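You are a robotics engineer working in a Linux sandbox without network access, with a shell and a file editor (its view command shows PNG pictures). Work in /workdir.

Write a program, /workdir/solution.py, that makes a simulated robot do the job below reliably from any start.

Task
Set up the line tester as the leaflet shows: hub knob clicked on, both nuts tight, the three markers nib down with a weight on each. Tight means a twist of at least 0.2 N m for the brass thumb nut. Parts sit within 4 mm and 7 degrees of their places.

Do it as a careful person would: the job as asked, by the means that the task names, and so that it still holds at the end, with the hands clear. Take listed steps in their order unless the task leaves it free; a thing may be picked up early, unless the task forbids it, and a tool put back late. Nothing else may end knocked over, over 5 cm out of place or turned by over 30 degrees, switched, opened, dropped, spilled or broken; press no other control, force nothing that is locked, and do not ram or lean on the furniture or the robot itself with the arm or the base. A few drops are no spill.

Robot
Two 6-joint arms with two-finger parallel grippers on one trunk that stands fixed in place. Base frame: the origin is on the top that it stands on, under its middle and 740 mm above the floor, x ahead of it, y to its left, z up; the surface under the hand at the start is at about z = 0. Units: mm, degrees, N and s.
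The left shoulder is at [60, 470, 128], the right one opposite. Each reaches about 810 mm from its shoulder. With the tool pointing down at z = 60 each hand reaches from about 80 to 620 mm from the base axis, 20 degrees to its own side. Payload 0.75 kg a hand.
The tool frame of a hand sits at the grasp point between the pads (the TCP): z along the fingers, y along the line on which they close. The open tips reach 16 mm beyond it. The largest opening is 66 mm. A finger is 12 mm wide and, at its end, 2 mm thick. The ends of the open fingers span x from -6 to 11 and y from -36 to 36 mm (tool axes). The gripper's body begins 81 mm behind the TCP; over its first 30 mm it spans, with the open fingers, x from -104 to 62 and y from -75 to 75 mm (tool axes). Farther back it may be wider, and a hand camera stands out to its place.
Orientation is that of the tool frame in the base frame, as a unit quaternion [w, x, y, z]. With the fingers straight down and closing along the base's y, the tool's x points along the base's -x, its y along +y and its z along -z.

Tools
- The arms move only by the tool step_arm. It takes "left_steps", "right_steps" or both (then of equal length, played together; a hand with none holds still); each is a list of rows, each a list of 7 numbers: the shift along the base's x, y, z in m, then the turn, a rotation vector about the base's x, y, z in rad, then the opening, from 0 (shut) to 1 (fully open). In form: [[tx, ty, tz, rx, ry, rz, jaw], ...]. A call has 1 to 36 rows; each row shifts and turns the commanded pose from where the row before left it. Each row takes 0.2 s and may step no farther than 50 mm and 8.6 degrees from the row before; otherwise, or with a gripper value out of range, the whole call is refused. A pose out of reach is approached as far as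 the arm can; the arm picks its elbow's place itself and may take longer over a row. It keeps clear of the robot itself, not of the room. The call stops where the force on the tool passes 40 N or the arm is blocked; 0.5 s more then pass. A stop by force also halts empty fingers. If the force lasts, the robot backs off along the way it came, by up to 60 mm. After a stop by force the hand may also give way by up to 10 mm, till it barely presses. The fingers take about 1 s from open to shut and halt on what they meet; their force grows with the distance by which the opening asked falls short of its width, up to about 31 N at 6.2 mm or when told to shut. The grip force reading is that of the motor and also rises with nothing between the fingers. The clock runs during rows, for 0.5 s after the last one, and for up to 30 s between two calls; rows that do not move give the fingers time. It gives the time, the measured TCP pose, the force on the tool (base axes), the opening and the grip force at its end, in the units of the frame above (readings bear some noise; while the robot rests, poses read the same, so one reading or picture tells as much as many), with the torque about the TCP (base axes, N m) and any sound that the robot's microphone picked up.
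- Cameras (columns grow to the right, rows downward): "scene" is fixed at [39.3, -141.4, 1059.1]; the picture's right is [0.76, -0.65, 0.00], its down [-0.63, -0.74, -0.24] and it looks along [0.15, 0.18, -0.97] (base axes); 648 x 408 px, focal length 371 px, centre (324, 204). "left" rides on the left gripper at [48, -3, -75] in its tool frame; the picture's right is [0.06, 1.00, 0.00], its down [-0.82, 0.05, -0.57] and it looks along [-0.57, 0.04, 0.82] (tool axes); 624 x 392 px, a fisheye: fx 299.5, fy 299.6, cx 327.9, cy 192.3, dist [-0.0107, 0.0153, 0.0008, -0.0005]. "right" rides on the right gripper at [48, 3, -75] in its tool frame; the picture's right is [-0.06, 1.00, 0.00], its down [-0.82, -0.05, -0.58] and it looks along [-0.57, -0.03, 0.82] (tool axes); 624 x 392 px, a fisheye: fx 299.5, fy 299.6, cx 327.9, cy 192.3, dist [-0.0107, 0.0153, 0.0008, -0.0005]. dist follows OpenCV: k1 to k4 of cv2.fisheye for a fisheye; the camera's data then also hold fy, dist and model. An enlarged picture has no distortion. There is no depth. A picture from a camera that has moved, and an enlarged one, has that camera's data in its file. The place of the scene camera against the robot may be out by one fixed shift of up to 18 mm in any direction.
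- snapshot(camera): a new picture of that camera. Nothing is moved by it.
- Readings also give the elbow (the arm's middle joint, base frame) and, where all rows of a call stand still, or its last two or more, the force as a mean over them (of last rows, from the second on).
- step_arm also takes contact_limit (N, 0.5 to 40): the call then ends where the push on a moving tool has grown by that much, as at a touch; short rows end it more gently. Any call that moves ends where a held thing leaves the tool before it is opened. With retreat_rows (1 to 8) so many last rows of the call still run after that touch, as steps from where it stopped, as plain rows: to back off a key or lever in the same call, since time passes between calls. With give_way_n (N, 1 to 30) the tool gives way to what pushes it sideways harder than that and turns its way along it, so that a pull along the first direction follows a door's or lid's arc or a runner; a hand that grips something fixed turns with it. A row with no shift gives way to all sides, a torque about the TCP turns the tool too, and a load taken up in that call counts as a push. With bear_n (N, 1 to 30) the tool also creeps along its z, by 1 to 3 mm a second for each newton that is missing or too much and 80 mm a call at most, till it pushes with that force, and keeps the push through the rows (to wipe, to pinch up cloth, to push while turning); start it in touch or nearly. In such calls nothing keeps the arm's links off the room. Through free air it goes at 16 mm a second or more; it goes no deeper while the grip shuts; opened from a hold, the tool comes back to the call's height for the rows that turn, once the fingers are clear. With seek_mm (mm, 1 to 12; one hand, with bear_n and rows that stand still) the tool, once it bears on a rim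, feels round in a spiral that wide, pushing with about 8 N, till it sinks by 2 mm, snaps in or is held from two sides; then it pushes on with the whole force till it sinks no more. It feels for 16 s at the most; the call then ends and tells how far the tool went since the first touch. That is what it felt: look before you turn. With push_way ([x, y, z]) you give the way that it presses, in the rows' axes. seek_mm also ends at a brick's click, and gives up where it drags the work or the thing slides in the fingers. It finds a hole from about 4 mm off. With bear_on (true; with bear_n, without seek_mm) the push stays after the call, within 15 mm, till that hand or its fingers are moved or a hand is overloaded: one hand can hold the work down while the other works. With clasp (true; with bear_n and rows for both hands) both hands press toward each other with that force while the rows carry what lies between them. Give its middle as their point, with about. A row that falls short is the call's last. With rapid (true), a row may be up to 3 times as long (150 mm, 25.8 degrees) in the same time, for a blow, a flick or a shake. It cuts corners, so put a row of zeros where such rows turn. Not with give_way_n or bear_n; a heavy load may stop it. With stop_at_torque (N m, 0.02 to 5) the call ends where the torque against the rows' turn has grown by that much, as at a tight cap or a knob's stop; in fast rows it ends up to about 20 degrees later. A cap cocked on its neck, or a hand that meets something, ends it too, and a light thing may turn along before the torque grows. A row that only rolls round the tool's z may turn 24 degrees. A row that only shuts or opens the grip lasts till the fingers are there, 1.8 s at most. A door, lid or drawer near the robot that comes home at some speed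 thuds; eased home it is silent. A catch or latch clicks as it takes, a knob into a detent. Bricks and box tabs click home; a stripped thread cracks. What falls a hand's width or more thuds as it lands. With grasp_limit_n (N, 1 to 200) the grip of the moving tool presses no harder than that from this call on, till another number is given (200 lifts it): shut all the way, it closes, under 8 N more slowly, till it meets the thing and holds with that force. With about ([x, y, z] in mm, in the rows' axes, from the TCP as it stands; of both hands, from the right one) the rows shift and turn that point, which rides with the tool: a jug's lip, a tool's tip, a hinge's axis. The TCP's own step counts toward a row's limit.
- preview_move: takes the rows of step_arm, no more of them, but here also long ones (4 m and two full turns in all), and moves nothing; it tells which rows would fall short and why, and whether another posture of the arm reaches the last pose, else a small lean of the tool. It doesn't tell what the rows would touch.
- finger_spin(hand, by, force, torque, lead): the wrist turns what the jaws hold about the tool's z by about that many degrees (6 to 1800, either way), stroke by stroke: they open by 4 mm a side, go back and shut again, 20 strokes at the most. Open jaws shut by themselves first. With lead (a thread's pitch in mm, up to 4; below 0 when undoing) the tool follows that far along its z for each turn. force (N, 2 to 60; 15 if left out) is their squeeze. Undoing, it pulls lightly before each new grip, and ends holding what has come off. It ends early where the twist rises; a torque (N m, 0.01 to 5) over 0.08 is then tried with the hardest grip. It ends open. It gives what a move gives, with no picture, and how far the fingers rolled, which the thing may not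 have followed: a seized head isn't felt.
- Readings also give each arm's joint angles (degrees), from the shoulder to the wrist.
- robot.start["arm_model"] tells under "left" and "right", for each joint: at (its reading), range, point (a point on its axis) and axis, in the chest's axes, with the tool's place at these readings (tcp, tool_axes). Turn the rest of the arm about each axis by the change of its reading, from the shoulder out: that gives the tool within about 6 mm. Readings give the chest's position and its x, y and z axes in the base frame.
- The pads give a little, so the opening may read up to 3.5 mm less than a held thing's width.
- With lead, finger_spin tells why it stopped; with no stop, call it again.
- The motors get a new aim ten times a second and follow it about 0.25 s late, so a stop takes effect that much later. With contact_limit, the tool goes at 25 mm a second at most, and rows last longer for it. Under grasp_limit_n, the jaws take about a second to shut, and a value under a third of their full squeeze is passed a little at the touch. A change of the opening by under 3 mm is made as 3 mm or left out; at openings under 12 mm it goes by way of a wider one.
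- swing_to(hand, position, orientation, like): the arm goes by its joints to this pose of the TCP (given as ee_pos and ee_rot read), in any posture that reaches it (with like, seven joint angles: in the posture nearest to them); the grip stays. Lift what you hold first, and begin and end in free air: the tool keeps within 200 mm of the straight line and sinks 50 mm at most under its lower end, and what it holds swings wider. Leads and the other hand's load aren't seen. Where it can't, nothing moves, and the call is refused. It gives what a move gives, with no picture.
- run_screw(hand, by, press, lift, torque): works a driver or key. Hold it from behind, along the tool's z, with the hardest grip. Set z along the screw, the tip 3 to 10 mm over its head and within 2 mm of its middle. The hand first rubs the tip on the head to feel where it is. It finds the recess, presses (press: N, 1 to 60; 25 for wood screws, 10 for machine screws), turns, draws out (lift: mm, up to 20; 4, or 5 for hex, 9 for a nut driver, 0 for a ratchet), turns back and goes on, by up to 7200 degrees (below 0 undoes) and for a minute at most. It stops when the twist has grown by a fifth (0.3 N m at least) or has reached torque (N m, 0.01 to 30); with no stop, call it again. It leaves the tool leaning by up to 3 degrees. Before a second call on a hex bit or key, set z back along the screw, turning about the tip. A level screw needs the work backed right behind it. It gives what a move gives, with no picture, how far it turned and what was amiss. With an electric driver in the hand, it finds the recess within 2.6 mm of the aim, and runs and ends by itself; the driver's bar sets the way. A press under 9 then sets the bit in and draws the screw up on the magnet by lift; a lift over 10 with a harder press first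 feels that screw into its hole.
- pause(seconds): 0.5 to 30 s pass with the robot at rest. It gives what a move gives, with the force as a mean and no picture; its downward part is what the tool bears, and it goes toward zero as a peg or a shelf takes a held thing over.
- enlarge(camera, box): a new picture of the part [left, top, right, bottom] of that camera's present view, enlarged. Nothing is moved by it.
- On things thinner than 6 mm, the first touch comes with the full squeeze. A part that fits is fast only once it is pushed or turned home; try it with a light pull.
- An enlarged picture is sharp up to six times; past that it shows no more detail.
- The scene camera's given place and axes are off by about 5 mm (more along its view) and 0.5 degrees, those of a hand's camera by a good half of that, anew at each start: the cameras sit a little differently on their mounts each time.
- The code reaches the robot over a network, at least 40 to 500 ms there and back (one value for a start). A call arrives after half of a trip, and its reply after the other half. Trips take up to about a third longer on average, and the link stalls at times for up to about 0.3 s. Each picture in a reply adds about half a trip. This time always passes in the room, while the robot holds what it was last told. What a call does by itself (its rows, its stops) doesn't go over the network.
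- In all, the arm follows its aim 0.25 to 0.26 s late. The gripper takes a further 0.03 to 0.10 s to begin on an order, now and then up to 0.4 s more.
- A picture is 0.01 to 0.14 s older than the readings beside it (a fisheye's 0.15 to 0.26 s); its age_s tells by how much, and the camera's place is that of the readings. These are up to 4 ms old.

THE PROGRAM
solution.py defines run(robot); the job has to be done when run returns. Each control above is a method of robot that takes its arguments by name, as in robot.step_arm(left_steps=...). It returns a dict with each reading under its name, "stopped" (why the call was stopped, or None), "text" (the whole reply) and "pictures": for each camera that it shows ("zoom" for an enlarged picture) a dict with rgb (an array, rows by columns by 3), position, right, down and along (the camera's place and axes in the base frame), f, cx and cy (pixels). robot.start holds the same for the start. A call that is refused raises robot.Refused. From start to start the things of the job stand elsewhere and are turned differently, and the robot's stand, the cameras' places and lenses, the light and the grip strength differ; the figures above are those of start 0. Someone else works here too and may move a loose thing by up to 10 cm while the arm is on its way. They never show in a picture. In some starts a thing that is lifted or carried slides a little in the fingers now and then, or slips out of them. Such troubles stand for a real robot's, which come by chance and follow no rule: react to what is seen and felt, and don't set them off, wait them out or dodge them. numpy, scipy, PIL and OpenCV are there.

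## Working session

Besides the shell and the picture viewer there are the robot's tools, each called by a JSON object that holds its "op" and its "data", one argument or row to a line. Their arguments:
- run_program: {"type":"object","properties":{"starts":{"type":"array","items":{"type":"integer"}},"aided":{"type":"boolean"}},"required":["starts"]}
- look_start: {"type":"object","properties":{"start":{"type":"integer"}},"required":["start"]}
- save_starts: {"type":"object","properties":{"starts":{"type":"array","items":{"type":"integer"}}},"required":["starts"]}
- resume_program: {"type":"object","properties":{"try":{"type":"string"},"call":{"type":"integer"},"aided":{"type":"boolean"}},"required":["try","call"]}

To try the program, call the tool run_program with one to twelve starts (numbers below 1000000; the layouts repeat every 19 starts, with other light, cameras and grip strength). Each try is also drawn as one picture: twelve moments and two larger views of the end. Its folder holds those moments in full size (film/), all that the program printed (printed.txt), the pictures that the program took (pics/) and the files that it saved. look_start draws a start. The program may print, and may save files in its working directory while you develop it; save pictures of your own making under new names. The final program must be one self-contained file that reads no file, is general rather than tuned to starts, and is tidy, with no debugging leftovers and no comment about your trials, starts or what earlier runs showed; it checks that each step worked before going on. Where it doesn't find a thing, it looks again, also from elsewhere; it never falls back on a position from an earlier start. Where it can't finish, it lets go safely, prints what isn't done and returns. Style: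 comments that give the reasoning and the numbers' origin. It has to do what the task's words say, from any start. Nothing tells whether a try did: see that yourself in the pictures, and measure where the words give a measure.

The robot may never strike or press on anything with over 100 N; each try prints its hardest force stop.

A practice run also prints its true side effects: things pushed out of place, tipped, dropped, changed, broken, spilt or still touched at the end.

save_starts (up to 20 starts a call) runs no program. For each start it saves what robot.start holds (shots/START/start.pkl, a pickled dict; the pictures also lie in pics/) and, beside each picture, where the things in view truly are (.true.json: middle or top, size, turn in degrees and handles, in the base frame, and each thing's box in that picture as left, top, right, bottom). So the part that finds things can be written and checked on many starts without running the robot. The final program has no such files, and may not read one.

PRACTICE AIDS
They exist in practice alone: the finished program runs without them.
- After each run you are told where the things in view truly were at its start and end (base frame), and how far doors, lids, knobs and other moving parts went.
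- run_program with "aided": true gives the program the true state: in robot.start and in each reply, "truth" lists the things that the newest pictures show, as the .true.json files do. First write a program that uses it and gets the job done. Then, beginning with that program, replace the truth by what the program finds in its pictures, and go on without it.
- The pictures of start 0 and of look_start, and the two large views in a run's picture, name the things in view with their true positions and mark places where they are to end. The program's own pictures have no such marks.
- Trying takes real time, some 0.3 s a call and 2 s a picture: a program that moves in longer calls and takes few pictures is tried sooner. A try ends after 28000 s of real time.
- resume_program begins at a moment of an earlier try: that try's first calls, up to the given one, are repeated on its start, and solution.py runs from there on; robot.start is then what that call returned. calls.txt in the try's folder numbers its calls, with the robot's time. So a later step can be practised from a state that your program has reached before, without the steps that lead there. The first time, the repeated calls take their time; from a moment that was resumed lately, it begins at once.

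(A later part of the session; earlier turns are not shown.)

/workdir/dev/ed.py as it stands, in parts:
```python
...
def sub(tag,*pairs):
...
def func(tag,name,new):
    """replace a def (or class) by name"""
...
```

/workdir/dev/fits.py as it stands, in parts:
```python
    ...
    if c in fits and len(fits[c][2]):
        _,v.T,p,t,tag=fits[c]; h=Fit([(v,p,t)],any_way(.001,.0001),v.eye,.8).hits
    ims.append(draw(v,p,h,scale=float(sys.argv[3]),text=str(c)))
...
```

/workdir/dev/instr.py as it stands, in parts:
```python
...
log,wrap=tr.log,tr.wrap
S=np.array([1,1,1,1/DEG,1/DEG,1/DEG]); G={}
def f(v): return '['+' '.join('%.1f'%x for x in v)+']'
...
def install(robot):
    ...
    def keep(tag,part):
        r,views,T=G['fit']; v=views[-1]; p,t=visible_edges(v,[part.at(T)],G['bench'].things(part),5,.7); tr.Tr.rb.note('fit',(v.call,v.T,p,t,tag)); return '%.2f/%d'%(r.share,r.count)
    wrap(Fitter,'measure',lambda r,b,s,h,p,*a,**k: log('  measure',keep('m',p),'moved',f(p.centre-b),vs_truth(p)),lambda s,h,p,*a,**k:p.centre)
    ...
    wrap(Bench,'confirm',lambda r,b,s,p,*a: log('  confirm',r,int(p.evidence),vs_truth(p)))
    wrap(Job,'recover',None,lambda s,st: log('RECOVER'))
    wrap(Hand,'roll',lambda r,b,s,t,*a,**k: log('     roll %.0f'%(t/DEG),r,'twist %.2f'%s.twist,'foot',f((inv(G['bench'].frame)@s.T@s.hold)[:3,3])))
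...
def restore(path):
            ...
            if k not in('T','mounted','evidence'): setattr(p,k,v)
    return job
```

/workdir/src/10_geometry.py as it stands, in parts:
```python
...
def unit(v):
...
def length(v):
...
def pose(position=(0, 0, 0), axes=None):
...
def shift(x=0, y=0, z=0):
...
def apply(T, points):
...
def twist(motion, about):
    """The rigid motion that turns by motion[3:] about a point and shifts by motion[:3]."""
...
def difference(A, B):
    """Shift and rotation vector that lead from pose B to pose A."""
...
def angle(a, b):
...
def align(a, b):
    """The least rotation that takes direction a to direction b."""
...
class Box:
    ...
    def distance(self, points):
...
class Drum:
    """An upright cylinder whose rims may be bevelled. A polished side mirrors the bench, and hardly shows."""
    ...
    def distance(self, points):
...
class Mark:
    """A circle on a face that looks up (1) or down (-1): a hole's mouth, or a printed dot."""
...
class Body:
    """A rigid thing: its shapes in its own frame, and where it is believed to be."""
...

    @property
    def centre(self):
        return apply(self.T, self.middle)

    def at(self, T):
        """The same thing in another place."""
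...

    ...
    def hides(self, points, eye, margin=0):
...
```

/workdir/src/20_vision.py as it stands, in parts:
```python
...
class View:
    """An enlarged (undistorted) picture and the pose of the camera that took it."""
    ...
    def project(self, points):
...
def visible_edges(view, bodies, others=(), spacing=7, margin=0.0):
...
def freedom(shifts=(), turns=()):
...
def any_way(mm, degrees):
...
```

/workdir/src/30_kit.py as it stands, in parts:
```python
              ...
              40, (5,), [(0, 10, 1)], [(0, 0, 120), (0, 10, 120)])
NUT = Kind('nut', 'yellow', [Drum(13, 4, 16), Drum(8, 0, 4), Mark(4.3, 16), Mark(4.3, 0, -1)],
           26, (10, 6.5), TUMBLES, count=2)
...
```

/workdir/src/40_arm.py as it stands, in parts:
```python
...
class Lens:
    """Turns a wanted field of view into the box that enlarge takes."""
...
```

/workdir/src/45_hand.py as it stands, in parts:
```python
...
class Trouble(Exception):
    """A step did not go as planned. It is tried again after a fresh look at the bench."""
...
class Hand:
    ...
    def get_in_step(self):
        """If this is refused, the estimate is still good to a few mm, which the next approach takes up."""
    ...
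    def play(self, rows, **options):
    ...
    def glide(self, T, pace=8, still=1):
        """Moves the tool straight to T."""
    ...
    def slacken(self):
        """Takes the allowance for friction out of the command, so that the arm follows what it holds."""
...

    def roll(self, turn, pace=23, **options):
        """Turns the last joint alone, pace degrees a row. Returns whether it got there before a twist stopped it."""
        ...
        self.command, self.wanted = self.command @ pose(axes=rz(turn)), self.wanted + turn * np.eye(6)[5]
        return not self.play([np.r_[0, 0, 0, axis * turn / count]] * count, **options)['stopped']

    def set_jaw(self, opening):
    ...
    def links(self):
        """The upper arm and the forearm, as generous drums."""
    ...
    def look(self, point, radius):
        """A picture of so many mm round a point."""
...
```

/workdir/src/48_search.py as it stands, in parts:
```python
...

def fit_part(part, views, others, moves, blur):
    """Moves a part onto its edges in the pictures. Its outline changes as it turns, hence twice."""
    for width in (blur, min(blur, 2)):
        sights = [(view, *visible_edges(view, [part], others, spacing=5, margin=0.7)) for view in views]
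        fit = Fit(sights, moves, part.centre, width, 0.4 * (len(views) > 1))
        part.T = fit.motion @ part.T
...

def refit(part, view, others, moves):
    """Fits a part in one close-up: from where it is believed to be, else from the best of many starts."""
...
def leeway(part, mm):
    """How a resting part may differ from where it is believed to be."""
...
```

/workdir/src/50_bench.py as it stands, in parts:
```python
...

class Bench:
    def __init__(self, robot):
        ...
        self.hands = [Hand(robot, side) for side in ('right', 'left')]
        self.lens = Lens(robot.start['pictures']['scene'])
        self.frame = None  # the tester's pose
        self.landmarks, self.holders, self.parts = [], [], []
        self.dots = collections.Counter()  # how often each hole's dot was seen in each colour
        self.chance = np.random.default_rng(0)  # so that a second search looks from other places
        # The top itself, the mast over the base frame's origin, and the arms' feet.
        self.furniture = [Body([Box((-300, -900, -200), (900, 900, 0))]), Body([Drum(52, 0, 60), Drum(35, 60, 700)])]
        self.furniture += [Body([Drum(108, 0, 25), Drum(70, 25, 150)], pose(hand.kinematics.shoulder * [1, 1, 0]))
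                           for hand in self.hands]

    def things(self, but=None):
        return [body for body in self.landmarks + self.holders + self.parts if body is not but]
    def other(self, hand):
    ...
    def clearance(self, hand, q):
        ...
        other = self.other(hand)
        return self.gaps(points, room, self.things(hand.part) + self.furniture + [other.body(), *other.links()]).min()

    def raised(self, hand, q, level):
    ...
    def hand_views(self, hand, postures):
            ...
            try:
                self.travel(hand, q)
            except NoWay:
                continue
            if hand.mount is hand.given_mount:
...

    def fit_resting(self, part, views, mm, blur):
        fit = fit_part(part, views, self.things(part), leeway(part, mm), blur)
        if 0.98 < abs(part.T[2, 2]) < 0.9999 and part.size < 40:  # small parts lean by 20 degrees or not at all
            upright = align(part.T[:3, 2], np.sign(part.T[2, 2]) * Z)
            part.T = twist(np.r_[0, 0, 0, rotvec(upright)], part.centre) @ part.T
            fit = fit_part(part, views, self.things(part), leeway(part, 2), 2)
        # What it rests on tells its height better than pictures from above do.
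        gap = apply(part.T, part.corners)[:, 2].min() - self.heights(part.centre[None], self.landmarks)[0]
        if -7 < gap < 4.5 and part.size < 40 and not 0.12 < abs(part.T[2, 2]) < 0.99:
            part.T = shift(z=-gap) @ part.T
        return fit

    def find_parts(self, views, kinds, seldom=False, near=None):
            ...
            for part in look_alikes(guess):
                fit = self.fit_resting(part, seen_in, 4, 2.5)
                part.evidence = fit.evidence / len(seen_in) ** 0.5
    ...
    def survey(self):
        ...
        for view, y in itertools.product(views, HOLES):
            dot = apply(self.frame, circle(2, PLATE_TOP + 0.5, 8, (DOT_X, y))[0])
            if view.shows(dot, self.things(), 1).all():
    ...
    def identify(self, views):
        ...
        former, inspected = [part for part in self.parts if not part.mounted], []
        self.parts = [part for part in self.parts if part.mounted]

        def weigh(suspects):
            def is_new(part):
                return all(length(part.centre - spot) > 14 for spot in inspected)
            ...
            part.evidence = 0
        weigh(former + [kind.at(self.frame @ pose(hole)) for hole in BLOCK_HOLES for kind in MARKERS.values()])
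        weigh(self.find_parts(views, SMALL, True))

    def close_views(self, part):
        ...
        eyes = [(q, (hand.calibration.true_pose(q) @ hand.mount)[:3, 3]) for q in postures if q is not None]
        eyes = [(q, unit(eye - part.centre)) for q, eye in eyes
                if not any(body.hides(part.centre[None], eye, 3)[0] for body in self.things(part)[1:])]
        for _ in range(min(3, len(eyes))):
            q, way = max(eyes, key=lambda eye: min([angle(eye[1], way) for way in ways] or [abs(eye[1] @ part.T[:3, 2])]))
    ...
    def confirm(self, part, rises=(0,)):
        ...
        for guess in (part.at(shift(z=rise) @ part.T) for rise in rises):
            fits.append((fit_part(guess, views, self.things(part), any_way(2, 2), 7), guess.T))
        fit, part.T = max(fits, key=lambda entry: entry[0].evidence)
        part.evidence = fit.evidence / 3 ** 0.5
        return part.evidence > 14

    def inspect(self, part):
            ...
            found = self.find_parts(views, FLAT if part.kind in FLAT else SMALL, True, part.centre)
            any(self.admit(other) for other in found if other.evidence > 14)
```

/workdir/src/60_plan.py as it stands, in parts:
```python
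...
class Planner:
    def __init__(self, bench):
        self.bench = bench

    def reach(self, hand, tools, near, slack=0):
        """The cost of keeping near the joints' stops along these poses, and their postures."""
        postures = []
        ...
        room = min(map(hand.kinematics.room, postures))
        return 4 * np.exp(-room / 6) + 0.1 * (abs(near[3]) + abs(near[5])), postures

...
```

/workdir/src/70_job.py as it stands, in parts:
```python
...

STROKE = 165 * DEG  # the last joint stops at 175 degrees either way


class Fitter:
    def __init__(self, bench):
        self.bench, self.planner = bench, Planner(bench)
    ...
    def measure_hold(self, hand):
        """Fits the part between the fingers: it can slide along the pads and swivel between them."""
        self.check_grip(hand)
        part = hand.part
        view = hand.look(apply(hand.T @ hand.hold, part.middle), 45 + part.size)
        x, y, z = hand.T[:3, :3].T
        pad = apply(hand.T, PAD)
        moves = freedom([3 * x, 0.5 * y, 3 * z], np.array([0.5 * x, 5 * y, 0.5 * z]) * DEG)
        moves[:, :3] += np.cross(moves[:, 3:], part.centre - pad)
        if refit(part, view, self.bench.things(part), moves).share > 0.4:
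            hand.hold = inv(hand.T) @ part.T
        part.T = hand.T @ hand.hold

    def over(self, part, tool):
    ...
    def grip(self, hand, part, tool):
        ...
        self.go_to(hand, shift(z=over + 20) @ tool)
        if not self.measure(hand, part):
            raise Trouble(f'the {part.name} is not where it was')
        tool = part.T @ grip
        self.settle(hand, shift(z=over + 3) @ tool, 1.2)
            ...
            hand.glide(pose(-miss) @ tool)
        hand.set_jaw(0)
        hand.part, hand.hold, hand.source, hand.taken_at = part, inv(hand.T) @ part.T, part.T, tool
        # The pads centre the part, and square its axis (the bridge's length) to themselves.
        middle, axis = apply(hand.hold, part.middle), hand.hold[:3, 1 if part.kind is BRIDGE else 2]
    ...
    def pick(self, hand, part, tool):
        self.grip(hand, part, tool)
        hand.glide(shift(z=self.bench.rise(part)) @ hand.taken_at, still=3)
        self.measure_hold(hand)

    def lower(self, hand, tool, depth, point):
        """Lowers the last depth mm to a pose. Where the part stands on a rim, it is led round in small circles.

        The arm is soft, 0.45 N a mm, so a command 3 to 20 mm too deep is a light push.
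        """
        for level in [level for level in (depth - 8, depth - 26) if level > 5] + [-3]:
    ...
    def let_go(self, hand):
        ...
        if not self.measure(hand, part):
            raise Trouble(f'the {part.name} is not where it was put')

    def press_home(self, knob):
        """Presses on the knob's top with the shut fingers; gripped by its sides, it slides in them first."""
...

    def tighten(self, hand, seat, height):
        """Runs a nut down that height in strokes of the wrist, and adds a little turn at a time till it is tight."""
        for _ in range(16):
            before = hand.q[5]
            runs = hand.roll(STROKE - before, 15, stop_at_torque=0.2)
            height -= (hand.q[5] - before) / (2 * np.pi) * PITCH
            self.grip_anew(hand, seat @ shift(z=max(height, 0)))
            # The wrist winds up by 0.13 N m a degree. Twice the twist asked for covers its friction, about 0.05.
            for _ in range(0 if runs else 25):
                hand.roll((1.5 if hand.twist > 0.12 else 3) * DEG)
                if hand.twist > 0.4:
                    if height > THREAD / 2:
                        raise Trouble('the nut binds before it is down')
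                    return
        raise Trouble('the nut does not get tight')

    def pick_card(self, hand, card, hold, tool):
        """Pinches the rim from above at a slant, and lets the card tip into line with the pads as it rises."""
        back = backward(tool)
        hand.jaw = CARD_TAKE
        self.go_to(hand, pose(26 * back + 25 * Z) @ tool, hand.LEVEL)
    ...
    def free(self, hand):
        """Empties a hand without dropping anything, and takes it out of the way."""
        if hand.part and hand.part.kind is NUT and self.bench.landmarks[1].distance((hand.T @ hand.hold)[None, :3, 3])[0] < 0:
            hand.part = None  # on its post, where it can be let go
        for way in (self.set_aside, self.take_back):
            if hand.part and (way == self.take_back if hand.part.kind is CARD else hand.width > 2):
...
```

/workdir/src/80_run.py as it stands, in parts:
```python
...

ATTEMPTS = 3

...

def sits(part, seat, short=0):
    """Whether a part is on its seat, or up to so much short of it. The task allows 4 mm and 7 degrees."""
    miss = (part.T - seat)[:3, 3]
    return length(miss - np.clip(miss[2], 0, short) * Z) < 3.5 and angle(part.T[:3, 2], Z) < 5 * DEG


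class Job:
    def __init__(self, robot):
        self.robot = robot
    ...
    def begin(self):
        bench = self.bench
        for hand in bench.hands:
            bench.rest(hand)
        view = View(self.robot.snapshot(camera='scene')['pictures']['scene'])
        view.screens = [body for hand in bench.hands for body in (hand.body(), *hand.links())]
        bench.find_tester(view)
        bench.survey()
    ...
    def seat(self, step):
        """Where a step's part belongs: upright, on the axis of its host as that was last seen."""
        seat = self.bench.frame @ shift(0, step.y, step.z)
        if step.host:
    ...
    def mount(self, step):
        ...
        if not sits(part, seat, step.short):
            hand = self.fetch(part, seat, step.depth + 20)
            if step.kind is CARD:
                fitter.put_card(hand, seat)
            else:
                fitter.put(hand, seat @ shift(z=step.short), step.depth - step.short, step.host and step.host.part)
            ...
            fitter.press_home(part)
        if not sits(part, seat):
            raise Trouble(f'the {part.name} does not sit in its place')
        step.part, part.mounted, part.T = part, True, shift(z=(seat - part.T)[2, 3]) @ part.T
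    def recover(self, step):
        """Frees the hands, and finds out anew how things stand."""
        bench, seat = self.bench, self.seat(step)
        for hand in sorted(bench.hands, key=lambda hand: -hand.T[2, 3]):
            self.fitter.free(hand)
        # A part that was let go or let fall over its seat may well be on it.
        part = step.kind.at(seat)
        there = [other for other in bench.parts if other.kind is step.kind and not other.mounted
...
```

```bash
cd /workdir && grep -h -A1 "jaw 0 " runs/01[45]*/trace.txt | awk '/jaw 0/{w=int($5)} /glide/{print w, $6}' | sort -n | awk '{if(!($1 in m)||$2<m[$1])m[$1]=$2} END{for(k in m) printf "%s:%s ", k,m[k]}'; echo; cat > tmp/e.py <<'E'
from ed import *
sub('30',"[Drum(13, 4, 16), Drum(8, 0, 4), Mark(4.3, 16), Mark(4.3, 0, -1)]","[Drum(12.75, 4, 15.2), Drum(8.2, 0, 4), Mark(4.3, 15.2), Mark(4.3, 0, -1)]")
sub('48','def fit_part(part, views, others, moves, blur):','def fit_part(part, views, others, moves, blur, slack=0.4):',
 '0.4 * (len(views) > 1)','slack * (len(views) > 1)',
 'for width in (blur, min(blur, 2)):','for width in (blur, min(blur, 5 * slack)):')
sub('45','''    def roll(self, turn, pace=23, **options):''','''    def roll(self, turn, pace=23, still=0, **options):''',
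 '''return not self.play([np.r_[0, 0, 0, axis * turn / count]] * count, **options)['stopped']''',
 '''return not self.play([np.r_[0, 0, 0, axis * turn / count]] * count + [np.zeros(6)] * still, **options)['stopped']''')
sub('50','''        self.frame = None  # the tester's pose
        self.landmarks, self.holders, self.parts = [], [], []
''','''        self.frame = None  # the tester's pose at the start
        self.scene = self.correction = None  # the fixed camera's view, and how far it is from its given place
        self.landmarks, self.holders, self.parts = [], [], []
        self.feared = []  # where missing parts may be; the hands keep clear of these too
''',
'''Body([Drum(108, 0, 25), Drum(70, 25, 150)]''','''Body([Drum(110, 0, 120), Drum(70, 120, 170)]''',
'''and the arms' feet.''','''and the arms' feet with the room that the robot keeps round them.''',
'''    def things(self, but=None):''','''    @property
    def plate(self):
        return self.landmarks[1]

    def things(self, but=None):''',
'''        return self.gaps(points, room, self.things(hand.part) + self.furniture + [other.body(), *other.links()]).min()
''','''        obstacles = self.things(hand.part) + self.feared + self.furniture + [other.body(), *other.links()]
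        return self.gaps(points, room, obstacles).min()
''',
'''    def fit_resting(self, part, views, mm, blur):
        fit = fit_part(part, views, self.things(part), leeway(part, mm), blur)
''','''    def fit_resting(self, part, views, slack):
        fit = fit_part(part, views, self.things(part), leeway(part, 4), max(2.5, 5 * slack), slack)
''',
'''            fit = fit_part(part, views, self.things(part), leeway(part, 2), 2)
        # What it rests on tells its height better than pictures from above do.
''','''            fit = fit_part(part, views, self.things(part), leeway(part, 2), 5 * slack, slack)
        self.ground(part)
        return fit

    def ground(self, part):
        """What a small part rests on tells its height better than pictures from above do."""
''',
'''            part.T = shift(z=-gap) @ part.T
        return fit
''','''            part.T = shift(z=-gap) @ part.T
''',
'''fit = self.fit_resting(part, seen_in, 4, 2.5)''','''fit = self.fit_resting(part, seen_in, 0.4 if near is None else ODD_POSTURES)''',
'''dot = apply(self.frame, circle''','''dot = apply(self.plate.T, circle''',
'''        self.parts = [part for part in self.parts if part.mounted]

''','''        self.parts = [part for part in self.parts if part.mounted]
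        self.feared = former + [kind.at(self.frame @ pose(hole)) for hole in BLOCK_HOLES for kind in MARKERS.values()]

''',
'''        weigh(former + [kind.at(self.frame @ pose(hole)) for hole in BLOCK_HOLES for kind in MARKERS.values()])
        weigh(self.find_parts(views, SMALL, True))
''','''        weigh(self.feared)
        weigh(self.find_parts(views, SMALL, True))
        self.feared = [part for part in self.feared if self.missing(part.kind) and part not in self.parts]
''',
'''        eyes = [(q, unit(eye - part.centre)) for q, eye in eyes
                if not any(body.hides(part.centre[None], eye, 3)[0] for body in self.things(part)[1:])]
''','''        eyes = [(q, unit(eye - part.centre)) for q, eye in eyes if not any(
            body.hides(part.centre[None] + 12 * unit(eye - part.centre), eye, 3)[0] for body in self.things(part)[1:])]
''',
'''                self.travel(hand, q)
                views.append(hand.look(part.centre, 60 + part.size))''','''                self.travel(hand, q)
                self.locate(hand)
                views.append(hand.look(part.centre, 60 + part.size))''',
'''any_way(2, 2), 7), guess.T))''','''any_way(2, 2), 7, ODD_POSTURES), guess.T))''',
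'''return part.evidence > 14''','''return part.evidence > 10''',
'''if other.evidence > 14)''','''if other.evidence > 10)''',
'''class Bench:''','''ODD_POSTURES = 1.2  # mm by which close-ups disagree, since they are taken with the wrist far round


class Bench:''')
func('50','Bench.scene_views','''
    def arms(self):
        return [body for hand in self.hands for body in (hand.body(), *hand.links())]

    def from_above(self, point, radius):
        """The fixed camera's picture of so many mm round a point, or None if that is out of its view."""
        half = radius * self.scene.f / apply(inv(self.scene.T), point)[2] * self.scene.size / self.scene.size[1]
        box = np.clip(self.scene.project(point) + [-half, half], 0, self.scene.size)
        if np.any(box[1] - box[0] < 30):
            return None
        view = View(self.robot.enlarge(camera='scene', box=box.astype(int).ravel().tolist())['pictures']['zoom'])
        view.T, view.screens = self.correction @ view.T, self.arms()
        return view

    def scene_views(self):
        self.scene = View(self.robot.snapshot(camera='scene')['pictures']['scene'])
        given, self.scene.screens = self.scene.T, self.arms()
        self.register(self.scene, (self.frame[:3, 3], any_way(8, 0.4)))
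        self.correction = self.scene.T @ inv(given)
        views = [view for y in (-330, -110, 110, 330) if (view := self.from_above(apply(self.frame, (-20, y, 0)), 210))]
        fit = Fit([(view, *visible_edges(view, self.landmarks, self.holders + self.parts)) for view in views],
                  any_way(4, 0.3), self.frame[:3, 3], 2.5)
        self.correction = inv(fit.motion) @ self.correction
        for view in views:
            view.T = inv(fit.motion) @ view.T
        return views

    def follow_plate(self):
        """The base plate stands loose and slides at about 5 N, with all that is on it."""
        view, plate = self.from_above(self.plate.centre, 180), self.plate
        sight = (view, *visible_edges(view, [plate], self.things(plate), 4, margin=4))
        fits = [Fit([sight], freedom([5 * X, 5 * Y], [3 * DEG * Z]), plate.centre, blur) for blur in (2, 6, 14)]
        fit = max(fits, key=lambda fit: fit.share)
        if fit.share > 0.5 and fit.count > 60 and np.abs(apply(fit.motion @ plate.T - plate.T, plate.corners)).max() > 0.8:
            for body in [plate, *(part for part in self.parts if part.mounted)]:
                body.T = fit.motion @ body.T
        return fit
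''')
sub('50',"        self.lens = Lens(robot.start['pictures']['scene'])\n","")
sub('60','''        self.bench = bench

''','''        self.bench = bench
        self.failed = []  # tool poses at which something went wrong

''',
'''        return 4 * np.exp(-room / 6) + 0.1 * (abs(near[3]) + abs(near[5])), postures''',
'''        shunned = sum(np.exp(-length(difference(tools[0], T) / (50, 50, 150, 0.5, 0.5, 0.5)) ** 2) for T in self.failed)
        return 4 * np.exp(-room / 6) + 0.1 * (abs(near[3]) + abs(near[5])) + 3 * shunned, postures''',
'''The cost of keeping near the joints' stops along these poses, and their postures.''','''The cost of keeping near the joints' stops or a failed pose along these poses, and their postures.''')
func('70','Fitter.measure','''
    def measure(self, hand, part, mm=3, up=np.inf):
        """Fits a resting part in a fresh close-up. Where it is, 70 % or more of its edges show.

        One picture tells the distance only by the part's size, so its height may be held to within up mm.
        """
        believed, level = part.T, part.centre[2]
        view = hand.look(part.centre, 55 + part.size)
        fit = refit(part, view, self.bench.things(part), leeway(part, mm))
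        sight, change = part.centre - view.eye, part.centre[2] - level
        part.T = pose(sight / sight[2] * (np.clip(change, -up, up) - change)) @ part.T if fit.share >= 0.4 else believed
        return fit.share >= 0.4
''')
func('70','Fitter.check_grip','''
    def check_grip(self, hand, part=None):
        """The pads give, so the opening reads up to 3.5 mm less than the part's width."""
        part = part or hand.part
        if not max(part.width - 8, 0.5) < hand.width < part.width + 3:
            raise Trouble(f'the {part.name} is not squarely in the fingers')
''')
sub('70','''        if refit(part, view, self.bench.things(part), moves).share > 0.4:
            hand.hold = inv(hand.T) @ part.T
        part.T = hand.T @ hand.hold
''','''        believed, best = part.T, 0.4
        for swivel in (0, 15, -15, 30, -30, 45, -45, 60, -60):
            part.T = twist(np.r_[0, 0, 0, swivel * DEG * y], pad) @ believed
            share = refit(part, view, self.bench.things(part), moves).share - 0.1 * bool(swivel)
            if share > best:
                best, hand.hold = share, inv(hand.T) @ part.T
            if best > 0.6:
                break
        part.T = hand.T @ hand.hold
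''',
'''        if not self.measure(hand, part):
            raise Trouble(f'the {part.name} is not where it was')
''','''        if not self.measure(hand, part, up=4):
            raise Trouble(f'the {part.name} is not where it was')
''',
'''        hand.set_jaw(0)
        hand.part, hand.hold, hand.source, hand.taken_at = part, inv''','''        hand.set_jaw(0)
        self.check_grip(hand, part)
        hand.part, hand.hold, hand.source, hand.taken_at = part, inv''',
'''        try:
            self.check_grip(hand)
        except Trouble:
            hand.part = None
            raise
''','',
'''still=3)
        self.measure_hold(hand)

    def lower''','''still=3)
        if (hand.aim - hand.T)[2, 3] > 15:  # friction and the heaviest part leave it 11 mm behind
            hand.glide(hand.taken_at)
            hand.part = None
            raise Trouble(f'the {part.name} is held fast')
        self.measure_hold(hand)

    def lower''',
'''        if hand.part and hand.part.kind is NUT and self.bench.landmarks[1].distance((hand.T @ hand.hold)[None, :3, 3])[0] < 0:
            hand.part = None  # on its post, where it can be let go
''','',
'''            raise Trouble(f'the {part.name} is not where it was put')
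''','''            raise Trouble(f'the {part.name} is not where it was put')
        self.bench.ground(part)
''')
func('70','Fitter.grip_anew','''
    def grip_anew(self, hand, nut, off):
        """Lets go of a nut, turns the wrist back, and takes the nut again so far off the wrist's axis."""
        hand.set_jaw(NUT.width + SPARE)
        hand.get_in_step()
        hand.roll(-STROKE - hand.wanted[5], still=2)
        self.measure(hand, nut, 1.5, up=1)
        tool = pose(nut.T[:3, 3], align(hand.aim[:3, 2], -Z) @ hand.aim[:3, :3]) @ shift(-off, 0, -PAD[2] - NUT.grips[0])
        miss = (hand.T - tool)[:3, 3]
        if length(miss[:2]) > 1.2 or abs(miss[2]) > 2:
            self.settle(hand, tool, 1.2)
        hand.slacken()
        hand.set_jaw(0)
        self.check_grip(hand, nut)

    def wring(self, hand):
        """Adds a little turn at a time, till the twist is ample or the nut rolls off the pads. Returns the most it came to."""
        width, most = hand.width, 0
        for _ in range(12):
            hand.roll((1.5 if hand.twist > 0.12 else 3) * DEG, still=3)  # the wrist winds up by 0.13 N m a degree
            most = max(most, hand.twist)
            if most > AMPLE or hand.width < width - 1.5:
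                break
        return most
''')
func('70','Fitter.tighten','''
    def tighten(self, hand, seat, height):
        """Runs the held nut down that height in strokes of the wrist, slowly at the end, and twists it tight."""
        nut, hand.part, enough = hand.part, None, AMPLE  # from here on it hangs on its post, whatever happens
        nut.T = seat
        for _ in range(20):
            before = hand.q[5]
            runs = hand.roll(STROKE - before, 15 if height > 1.3 * PITCH else 5, stop_at_torque=0.17)
            height -= (hand.q[5] - before) / (2 * np.pi) * PITCH
            nut.T = shift(*nut.T[:2, 3], seat[2, 3] + max(height, 0))
            if not runs:
                self.grip_anew(hand, nut, PAD[0])
                if self.wring(hand) > enough:
                    break
                enough = max(enough - 0.02, TIGHT)
            self.grip_anew(hand, nut, 0)
        else:
            raise Trouble('the nut does not get tight')
        hand.part, hand.hold = nut, inv(hand.T) @ nut.T
''')
sub('70','''either way

''','''either way
# Readings of twist, in N m: the 0.2 asked for plus the wrist's friction of 0.04, and the most that a weak grip bears.
TIGHT, AMPLE = 0.24, 0.29

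''')
sub('80','''def sits(part, seat, short=0):
    """Whether a part is on its seat, or up to so much short of it. The task allows 4 mm and 7 degrees."""
    miss = (part.T - seat)[:3, 3]
    return length(miss - np.clip(miss[2], 0, short) * Z) < 3.5 and angle(part.T[:3, 2], Z) < 5 * DEG
''','''def sits(part, seat, short=0):
    """Whether a part is on its seat (the task allows 4 mm and 7 degrees), or up to so much short of it.

    A knob or nut that is seen nearer than 10 mm cannot be beside its hub or post, and must not be pulled at.
    """
    miss, doubt = (part.T - seat)[:3, 3], 3 if short else 1
    return length(miss - np.clip(miss[2], 0, short) * Z) < 3.4 * doubt and angle(part.T[:3, 2], Z) < 5 * DEG * doubt
''',
"view.screens = [body for hand in bench.hands for body in (hand.body(), *hand.links())]","view.screens = bench.arms()",
"seat = self.bench.frame @ shift(0, step.y, step.z)","seat = self.bench.plate.T @ shift(0, step.y, step.z)",
'''            hand = self.fetch(part, seat, step.depth + 20)
''','''            hand = self.fetch(part, seat, step.depth + 20)
            self.bench.follow_plate()
            seat = self.seat(step)
''',
'''        if not sits(part, seat):
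''','''        self.bench.follow_plate()
        if not sits(part, self.seat(step)):
''',
'''        bench, seat = self.bench, self.seat(step)
        for hand in sorted(bench.hands, key=lambda hand: -hand.T[2, 3]):
            self.fitter.free(hand)
''','''        bench = self.bench
        self.fitter.planner.failed += [hand.aim for hand in bench.hands]
        for hand in sorted(bench.hands, key=lambda hand: -hand.T[2, 3]):
            self.fitter.free(hand)
        bench.follow_plate()
''',"part = step.kind.at(seat)","part = step.kind.at(self.seat(step))","ATTEMPTS = 3","ATTEMPTS = 4")
sub('dev/instr.py',"""    wrap(Job,'recover'""","""    wrap(Bench,'follow_plate',lambda r,b,s: log('   plate %.2f/%d'%(r.share,r.count),f(difference(r.motion@b,s.frame)[[0,1,5]]*S[[0,1,5]]),'MOVED' if b is not s.plate.T else ''),lambda s:s.plate.T)
    wrap(Job,'recover'""","(v.call,v.T,p,t,tag)","(v.call,v.T,p,t,tag,T)",
"""    return job
""","""    B=job.bench; B.__dict__.setdefault('feared',[]); job.fitter.planner.__dict__.setdefault('failed',[])
    return job
""")
sub('dev/fits.py',"_,v.T,p,t,tag=fits[c]","_,v.T,p,t,tag=fits[c][:5]")
E
dev/py tmp/e.py; cat solution.py; grep -n "CHECKPOINT 7" runs/015_*/trace.txt
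```

```text
5:-1.8 6:-1.9 7:-0.2 8:-0.9 15:-7.5 18:-10.8 24:-21.3 25:-8.9 26:-3.2 28:-1.5 30:-6.3 31:-7.9 39:-8.7 
import sys; sys.path.insert(0,'/workdir/dev')
from instr import *
def run(robot):
    rb=install(robot); job=Job(rb); job.begin(); checkpoint(job,'0')
    for step in job.steps:
        if not job.see_through(step): break
    log('cpu',time.process_time())
runs/015_start0/trace.txt:207: 285  824  CHECKPOINT 7
runs/015_start13/trace.txt:198: 261  774  CHECKPOINT 7
runs/015_start2/trace.txt:291: 551 1440  CHECKPOINT 7
runs/015_start6/trace.txt:200: 273  801  CHECKPOINT 7
runs/015_start9/trace.txt:238: 315  828  CHECKPOINT 7
```

{"op": "run_program", "data": {
  "starts": [5,8,10,15],
  "aided": true
}}

```text
start 5: the program ran to its end; ended at 2152 s after 861 calls; force stops 0; side effects: none; picture: runs/016_start5/film.png
truly, at the start (base frame, mm): bearing ring middle [315.0, -200.0, 13.0], turned 172.0 degrees; black turntable middle [395.0, 296.0, 24.0], turned 90.0 degrees; round test card middle [409.0, -300.0, 40.0], turned -90.0 degrees; spacer sleeve middle [282.0, -300.0, 38.0], turned 73.0 degrees; spacer sleeve middle [416.0, -440.0, 10.0], turned -1.0 degrees; yellow bridge middle [209.0, -30.0, 25.0], turned -90.0 degrees; guide bush middle [214.0, -205.0, 23.0], turned -90.0 degrees; black sample marker middle [268.0, 245.0, 82.0], turned -90.0 degrees; steel weight middle [485.0, 136.0, 20.0], turned -100.0 degrees; guide bush middle [321.0, -254.0, 23.0], turned -161.0 degrees; blue sample marker middle [268.0, 186.0, 82.0], turned -90.0 degrees; steel weight middle [277.0, 369.0, 12.0], turned -3.0 degrees; guide bush middle [232.0, -262.0, 23.0], turned 26.0 degrees; red sample marker middle [268.0, 305.0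, 82.0], turned -90.0 degrees; steel weight middle [194.0, 328.0, 20.0], turned 135.0 degrees; red hub knob middle [214.0, -375.0, 21.0], turned -90.0 degrees
truly, at the end (base frame, mm): black turntable middle [357.0, -30.0, 44.0], turned -91.0 degrees; round test card middle [357.0, -30.0, 38.0], turned -132.0 degrees; spacer sleeve middle [357.0, -144.0, 50.0], turned 73.0 degrees; yellow bridge middle [357.0, -30.0, 85.0], turned -90.0 degrees; guide bush middle [357.0, 44.0, 93.0], turned 120.0 degrees; black sample marker middle [357.0, 45.0, 108.0], turned 74.0 degrees; steel weight middle [357.0, 46.0, 173.0], turned -115.0 degrees; guide bush middle [357.0, 3.0, 93.0], turned 77.0 degrees; blue sample marker middle [357.0, 4.0, 108.0], turned 30.0 degrees; steel weight middle [359.0, -85.0, 173.0], turned -132.0 degrees; guide bush middle [357.0, -85.0, 93.0], turned 26.0 degrees; red sample marker middle [358.0, -85.0, 108.0], turned 0.0 degrees; steel weight middle [357.0, 5.0, 173.0], turned -30.0 degrees; brass thumb nut middle [357.0, -144.0, 98.0], turned -112.0 degrees; brass thumb nut middle [357.0, 84.0, 98.0], turned -139.0 degrees; tester base middle [357.0, -30.0, 59.0], turned -90.0 degrees
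turntable: the turntable is not where it was
black marker: the black marker does not sit in its place
blue marker: the blue marker does not sit in its place
weight: the weight does not sit in its place
weight: the weight does not sit in its place

start 8: the program ran to its end; ended at 3985 s after 1811 calls; force stops 0; side effects: none; picture: runs/016_start8/film.png
truly, at the start (base frame, mm): bearing ring middle [503.0, -127.0, 11.0], turned -85.0 degrees; black turntable middle [401.0, 340.0, 24.0], turned -90.0 degrees; round test card middle [409.0, -200.0, 40.0], turned -90.0 degrees; spacer sleeve middle [336.0, -94.0, 38.0], turned -175.0 degrees; spacer sleeve middle [266.0, -256.0, 38.0], turned -112.0 degrees; yellow bridge middle [209.0, 70.0, 25.0], turned -90.0 degrees; guide bush middle [216.0, -222.0, 23.0], turned -77.0 degrees; black sample marker middle [268.0, 345.0, 82.0], turned -90.0 degrees; steel weight middle [199.0, 319.0, 20.0], turned -8.0 degrees; guide bush middle [216.0, -140.0, 23.0], turned 71.0 degrees; blue sample marker middle [268.0, 286.0, 82.0], turned -90.0 degrees; steel weight middle [357.0, 476.0, 12.0], turned 175.0 degrees; guide bush middle [344.0, -361.0, 14.0], turned -106.0 degrees; red sample marker middle [268.0, 405.0, 82.0], turned -90.0 degrees; steel weight middle [200.0, 477.0, 12.0], turned 170.0 degrees; red hub knob middle [214.0, -275.0, 21.0], turned -90.0 degrees
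truly, at the end (base frame, mm): black turntable middle [356.0, 72.0, 44.0], turned 14.0 degrees; round test card middle [355.0, 73.0, 38.0], turned -87.0 degrees; spacer sleeve middle [357.0, -41.0, 50.0], turned -37.0 degrees; spacer sleeve middle [352.0, 186.0, 50.0], turned -41.0 degrees; yellow bridge middle [356.0, 73.0, 85.0], turned -89.0 degrees; guide bush middle [355.0, 107.0, 93.0], turned 134.0 degrees; black sample marker middle [268.0, 345.0, 82.0], turned -90.0 degrees; steel weight middle [199.0, 319.0, 20.0], turned -8.0 degrees; guide bush middle [353.0, 147.0, 93.0], turned 46.0 degrees; blue sample marker middle [355.0, 107.0, 108.0], turned 60.0 degrees; steel weight middle [357.0, 476.0, 12.0], turned 175.0 degrees; guide bush middle [357.0, 18.0, 93.0], turned 46.0 degrees; red sample marker middle [353.0, 147.0, 108.0], turned 17.0 degrees; steel weight middle [200.0, 477.0, 12.0], turned 170.0 degrees; red hub knob middle [356.0, 72.0, 51.0], turned -180.0 degrees; brass thumb nut middle [358.0, -41.0, 98.0], turned -35.0 degrees
bearing ring: the bearing ring sits too far askew in the fingers
bearing ring: the bearing ring sits too far askew in the fingers
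turntable: the turntable does not go down onto its place
turntable: the turntable does not go down onto its place
turntable: the turntable does not go down onto its place
red marker: no red marker is to be seen
red marker: no red marker is to be seen
red marker: no red marker is to be seen
red marker: no red marker is to be seen

start 10: the program ran to its end; ended at 1879 s after 844 calls; force stops 0; side effects: none; picture: runs/016_start10/film.png
truly, at the start (base frame, mm): bearing ring middle [315.0, -414.0, 11.0], turned 74.0 degrees; black turntable middle [412.0, 326.0, 24.0], turned -180.0 degrees; round test card middle [409.0, -300.0, 40.0], turned -90.0 degrees; spacer sleeve middle [265.0, -393.0, 38.0], turned -71.0 degrees; spacer sleeve middle [218.0, -331.0, 38.0], turned 31.0 degrees; yellow bridge middle [209.0, -30.0, 25.0], turned -90.0 degrees; guide bush middle [109.0, -223.0, 14.0], turned 71.0 degrees; black sample marker middle [268.0, 245.0, 82.0], turned -90.0 degrees; steel weight middle [170.0, 358.0, 15.0], turned 109.0 degrees; guide bush middle [482.0, -209.0, 23.0], turned 172.0 degrees; blue sample marker middle [268.0, 186.0, 82.0], turned -90.0 degrees; steel weight middle [369.0, 147.0, 20.0], turned -38.0 degrees; guide bush middle [232.0, -278.0, 23.0], turned -112.0 degrees; red sample marker middle [268.0, 305.0, 82.0], turned -90.0 degrees; steel weight middle [483.0, 105.0, 20.0], turned 179.0 degrees; red hub knob middle [381.0, -393.0, 21.0], turned 142.0 degrees
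truly, at the end (base frame, mm): black turntable middle [358.0, -30.0, 44.0], turned -16.0 degrees; round test card middle [358.0, -30.0, 38.0], turned -132.0 degrees; spacer sleeve middle [358.0, 85.0, 50.0], turned 91.0 degrees; spacer sleeve middle [358.0, -143.0, 50.0], turned 31.0 degrees; yellow bridge middle [359.0, -30.0, 85.0], turned -90.0 degrees; guide bush middle [359.0, -85.0, 93.0], turned -157.0 degrees; black sample marker middle [358.0, 45.0, 108.0], turned 73.0 degrees; steel weight middle [363.0, -88.0, 173.0], turned 179.0 degrees; guide bush middle [358.0, 44.0, 93.0], turned 139.0 degrees; blue sample marker middle [360.0, 3.0, 108.0], turned 14.0 degrees; steel weight middle [355.0, 46.0, 173.0], turned 7.0 degrees; guide bush middle [359.0, 4.0, 93.0], turned 97.0 degrees; red sample marker middle [360.0, -86.0, 108.0], turned 0.0 degrees; steel weight middle [361.0, 3.0, 173.0], turned 134.0 degrees; red hub knob middle [358.0, -30.0, 51.0], turned -173.0 degrees; brass thumb nut middle [358.0, -144.0, 98.0], turned 123.0 degrees
weight: the weight does not sit in its place
weight: the weight does not sit in its place
weight: the weight does not sit in its place
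weight: the weight is not where it was put

start 15: the program ran to its end; ended at 1981 s after 812 calls; force stops 0; side effects: none; picture: runs/016_start15/film.png
truly, at the start (base frame, mm): bearing ring middle [279.0, -275.0, 13.0], turned -90.0 degrees; black turntable middle [401.0, 340.0, 24.0], turned -90.0 degrees; round test card middle [409.0, -200.0, 40.0], turned -90.0 degrees; spacer sleeve middle [266.0, -210.0, 38.0], turned 12.0 degrees; spacer sleeve middle [408.0, -323.0, 29.0], turned 179.0 degrees; yellow bridge middle [209.0, 70.0, 25.0], turned -90.0 degrees; guide bush middle [214.0, -105.0, 23.0], turned -90.0 degrees; black sample marker middle [268.0, 345.0, 82.0], turned -90.0 degrees; steel weight middle [299.0, 477.0, 13.0], turned -178.0 degrees; guide bush middle [326.0, -259.0, 23.0], turned 174.0 degrees; blue sample marker middle [268.0, 286.0, 82.0], turned -90.0 degrees; steel weight middle [211.0, 345.0, 20.0], turned -90.0 degrees; guide bush middle [214.0, -219.0, 23.0], turned -90.0 degrees; red sample marker middle [268.0, 405.0, 82.0], turned -90.0 degrees; steel weight middle [211.0, 285.0, 20.0], turned -90.0 degrees; red hub knob middle [186.0, -322.0, 17.0], turned -65.0 degrees
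truly, at the end (base frame, mm): bearing ring middle [359.0, 70.0, 25.0], turned 105.0 degrees; black turntable middle [359.0, 69.0, 44.0], turned -136.0 degrees; round test card middle [359.0, 69.0, 38.0], turned -137.0 degrees; spacer sleeve middle [358.0, -44.0, 50.0], turned 133.0 degrees; spacer sleeve middle [359.0, 184.0, 50.0], turned 90.0 degrees; yellow bridge middle [359.0, 70.0, 85.0], turned -90.0 degrees; guide bush middle [214.0, -105.0, 23.0], turned -90.0 degrees; black sample marker middle [268.0, 345.0, 82.0], turned -90.0 degrees; steel weight middle [299.0, 477.0, 13.0], turned -178.0 degrees; guide bush middle [326.0, -259.0, 23.0], turned 174.0 degrees; blue sample marker middle [268.0, 285.0, 82.0], turned -90.0 degrees; steel weight middle [211.0, 345.0, 20.0], turned -90.0 degrees; guide bush middle [214.0, -219.0, 23.0], turned -90.0 degrees; red sample marker middle [268.0, 405.0, 82.0], turned -90.0 degrees; steel weight middle [211.0, 285.0, 20.0], turned -90.0 degrees; red hub knob middle [359.0, 69.0, 51.0], turned 51.0 degrees
nut: no way to take the nut
nut: the nut does not go down onto its place
nut: no way to take the nut
nut: no way to take the nut
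```

View /workdir/runs/016_start5/film.png

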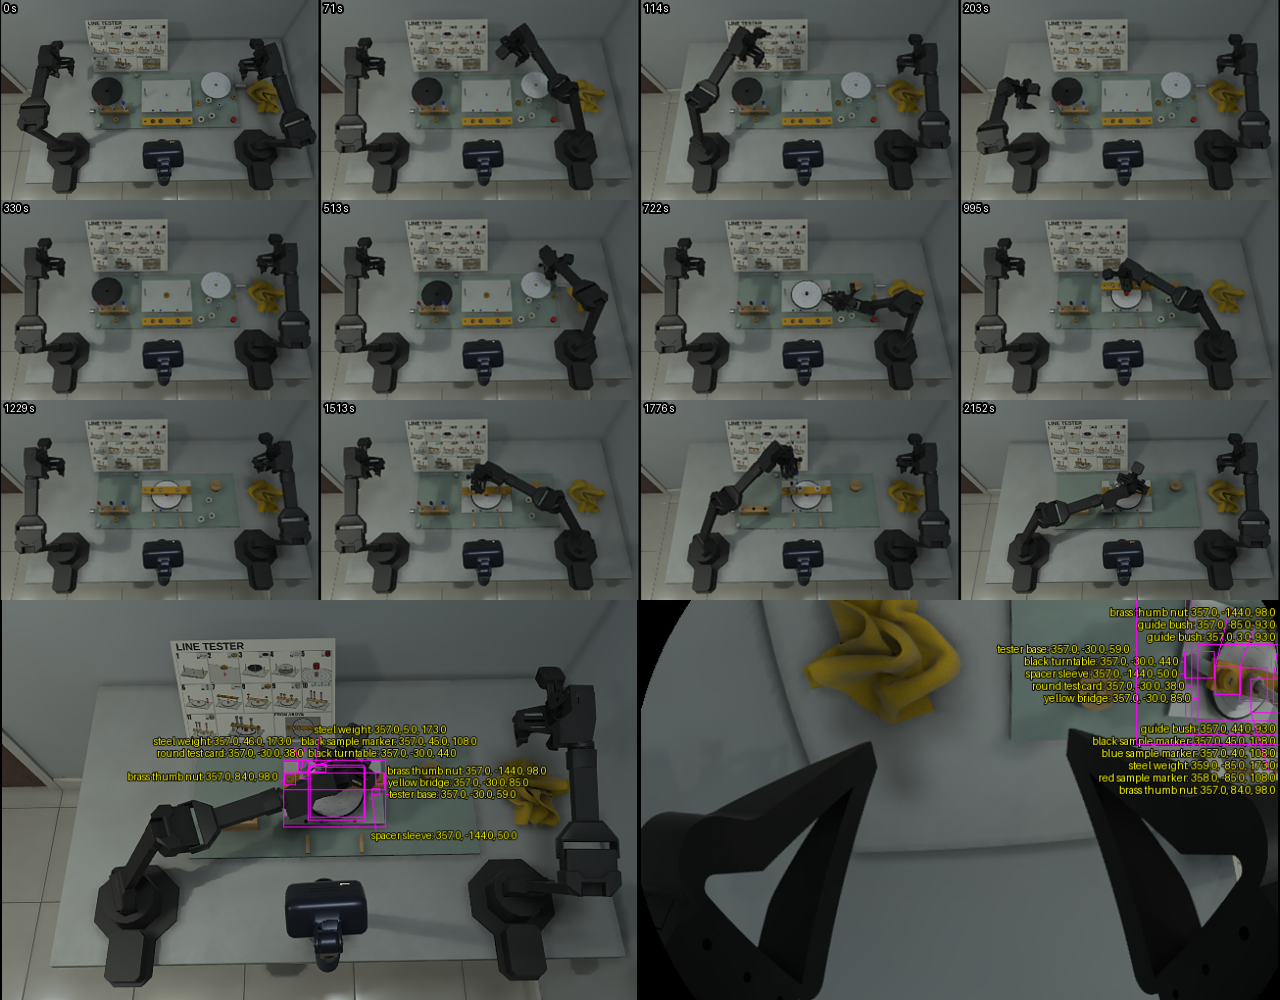

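```bash
cd /workdir
grep -n "STEP" runs/016_start5/trace.txt | awk '{printf "%s:%s ", $2,$5}'; echo; awk '/STEP 8/,/STEP 9/' runs/016_start5/trace.txt | grep -v "jaw\|appr\|reg\|glide" | cut -c1-4,11-110 | tail -26; awk '/STEP 13/,/STEP 14/' runs/016_start5/trace.txt | grep -v "reg\|found" | cut -c1-4,11-150 | head -30
```

```text
115:1 137:2 247:2 266:3 298:4 333:5 355:6 394:7 415:8 497:9 593:10 618:11 640:12 661:13 701:13 702:14 739:14 740:15 767:16 803:16 804:17 837:17 838:18 
 456   measure 0.88/131 moved [-0.5 -0.2 0.3] nut rig[-1.0 -114.9 102.5] t0.5
 459      roll 330 True twist 0.02 foot [-1.4 -115.5 94.5]
 461      roll -330 True twist -0.02 foot [-2.1 -116.0 94.6]
 462   measure 0.84/133 moved [-0.0 0.1 1.0] nut rig[-1.0 -114.8 102.1] t0.3
 465      roll 330 True twist 0.04 foot [-2.5 -116.3 94.1]
 467      roll -330 True twist -0.05 foot [-1.5 -114.9 95.1]
 468   measure 0.90/131 moved [-1.0 -0.2 0.4] nut rig[-2.0 -115.0 100.4] t0.5
 473      roll 330 True twist 0.04 foot [-3.1 -117.2 92.5]
 475      roll -330 True twist 0.01 foot [-4.0 -115.2 92.6]
 476   measure 0.82/131 moved [-0.4 -0.3 0.2] nut rig[-2.3 -115.3 99.0] t0.5
 479    TEXT step_arm stopped in row 9 (right hand): the torque grew by the amount asked; the commanded 
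 479      roll 329 False twist -0.13 foot [-3.7 -115.0 92.6]
 482      roll -38 True twist -0.02 foot [-3.1 -115.9 92.2]
 483   measure 0.80/132 moved [-0.2 -0.0 0.4] nut rig[-2.4 -115.3 99.1] t0.5
 487      roll 3 True twist 0.12 foot [-4.1 -116.3 90.3]
 488      roll 2 True twist 0.11 foot [-4.6 -116.5 90.3]
 489      roll 3 True twist 0.15 foot [-5.1 -116.6 90.3]
 490      roll 2 True twist 0.18 foot [-5.1 -116.5 90.3]
 491      roll 2 True twist 0.27 foot [-5.2 -116.5 90.4]
 492      roll 2 True twist 0.27 foot [-5.1 -116.4 90.3]
 493      roll 2 True twist 0.30 foot [-5.3 -116.3 90.3]
 496   measure 0.84/125 moved [0.2 0.3 0.6] nut rig[-2.2 -115.0 99.7] t0.9
 497    plate 0.98/225 [-0.9 -0.7 -0.5] MOVED
 497 MOUNTED nut
 497 CHECKPOINT 8
 497 STEP 9 nut
 661 STEP 13 black marker
 661  leg black marker cost 5.8 left alpha 20 tool tilt 19 seat
 664   measure 0.95/59 moved [1.0 -0.4 -0.6] black marker rig[-89.7 274.5 81.5] t1.8 (err[1.3 -0.5 -0.5] true t179)
 665      appr [-0.2 0.4 0.9 0.2 0.0 -0.0]
 666      glide [-0.3 -0.1 0.5 0.2 0.1 -0.2] F [0.6 0.0 3.0]
 667      jaw 0 14.5 32.5
 668      glide [-1.5 -0.1 -0.5 0.2 0.3 -0.2] F [1.2 -1.3 -3.8]
 669   hold 0.94/70 w 14.5 moved [0.6 0.2 -0.4] [0.1 0.4 0.0] black marker rig[-91.2 274.6 153.3] t1.3 (err[-0.2 -0.4 0.3] true t179)
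 670    plate 0.97/277 [-1.7 -0.0 -0.1] 
 674   hold 0.88/69 w 14.5 moved [-0.1 0.0 0.1] [-0.1 -0.1 -0.0] black marker rig[-0.7 72.2 193.4] t0.2 (err[0.3 0.2 -0.6] true t179)
 675   measure 0.88/45 moved [0.4 0.6 -0.2] bush rig[-0.6 74.3 92.8] t0.3 (err[0.4 0.3 -0.2] true t0)
 676      appr [1.1 -1.1 -2.8 0.2 0.0 0.0]
 677      appr [0.1 -1.1 -0.8 0.0 0.0 -0.2]
 678      appr [0.3 -0.3 0.9 0.0 -0.2 0.1]
 679      appr [0.9 -0.3 -0.6 -0.0 -0.1 -0.1]
 680      appr [-0.4 -0.2 0.3 0.1 0.0 -0.1]
 681      glide [-0.3 -0.4 0.5 0.1 0.0 0.0] F [6.7 -11.9 3.6]
 682      glide [-0.7 0.0 0.1 0.3 0.1 0.3] F [6.8 -12.4 3.0]
 683      glide [-1.7 -0.1 3.4 -0.4 -0.1 0.1] F [0.9 -0.4 3.1]
 683   lower True [-1.5 -0.9 0.5] calls 3
 683   put tool tilt 20 q [-61  19  78  13  63 149]
 684      jaw 26 25.5 0.0
 685      glide [-1.8 0.2 -0.7 0.2 0.2 -0.1] F [1.1 -0.8 -4.1]
 686   measure 0.75/60 moved [-0.9 2.7 -1.1] black marker rig[-3.1 76.5 106.6] t1.5 (err[-1.1 2.5 -1.4] true t179)
 687    plate 0.98/212 [-1.7 0.0 -0.1] 
 687 TROUBLE the black marker does not sit in its place
 687 RECOVER
 688      glide [-2.0 -0.2 1.9 -0.2 0.2 -0.3] F [-5.5 9.5 -5.3]
 691    plate 0.97/274 [-1.7 0.0 -0.1] 
 701   confirm True 44 black marker rig[-1.5 73.2 106.8] t1.3 (err[0.5 -0.8 -1.2] true t179)
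```

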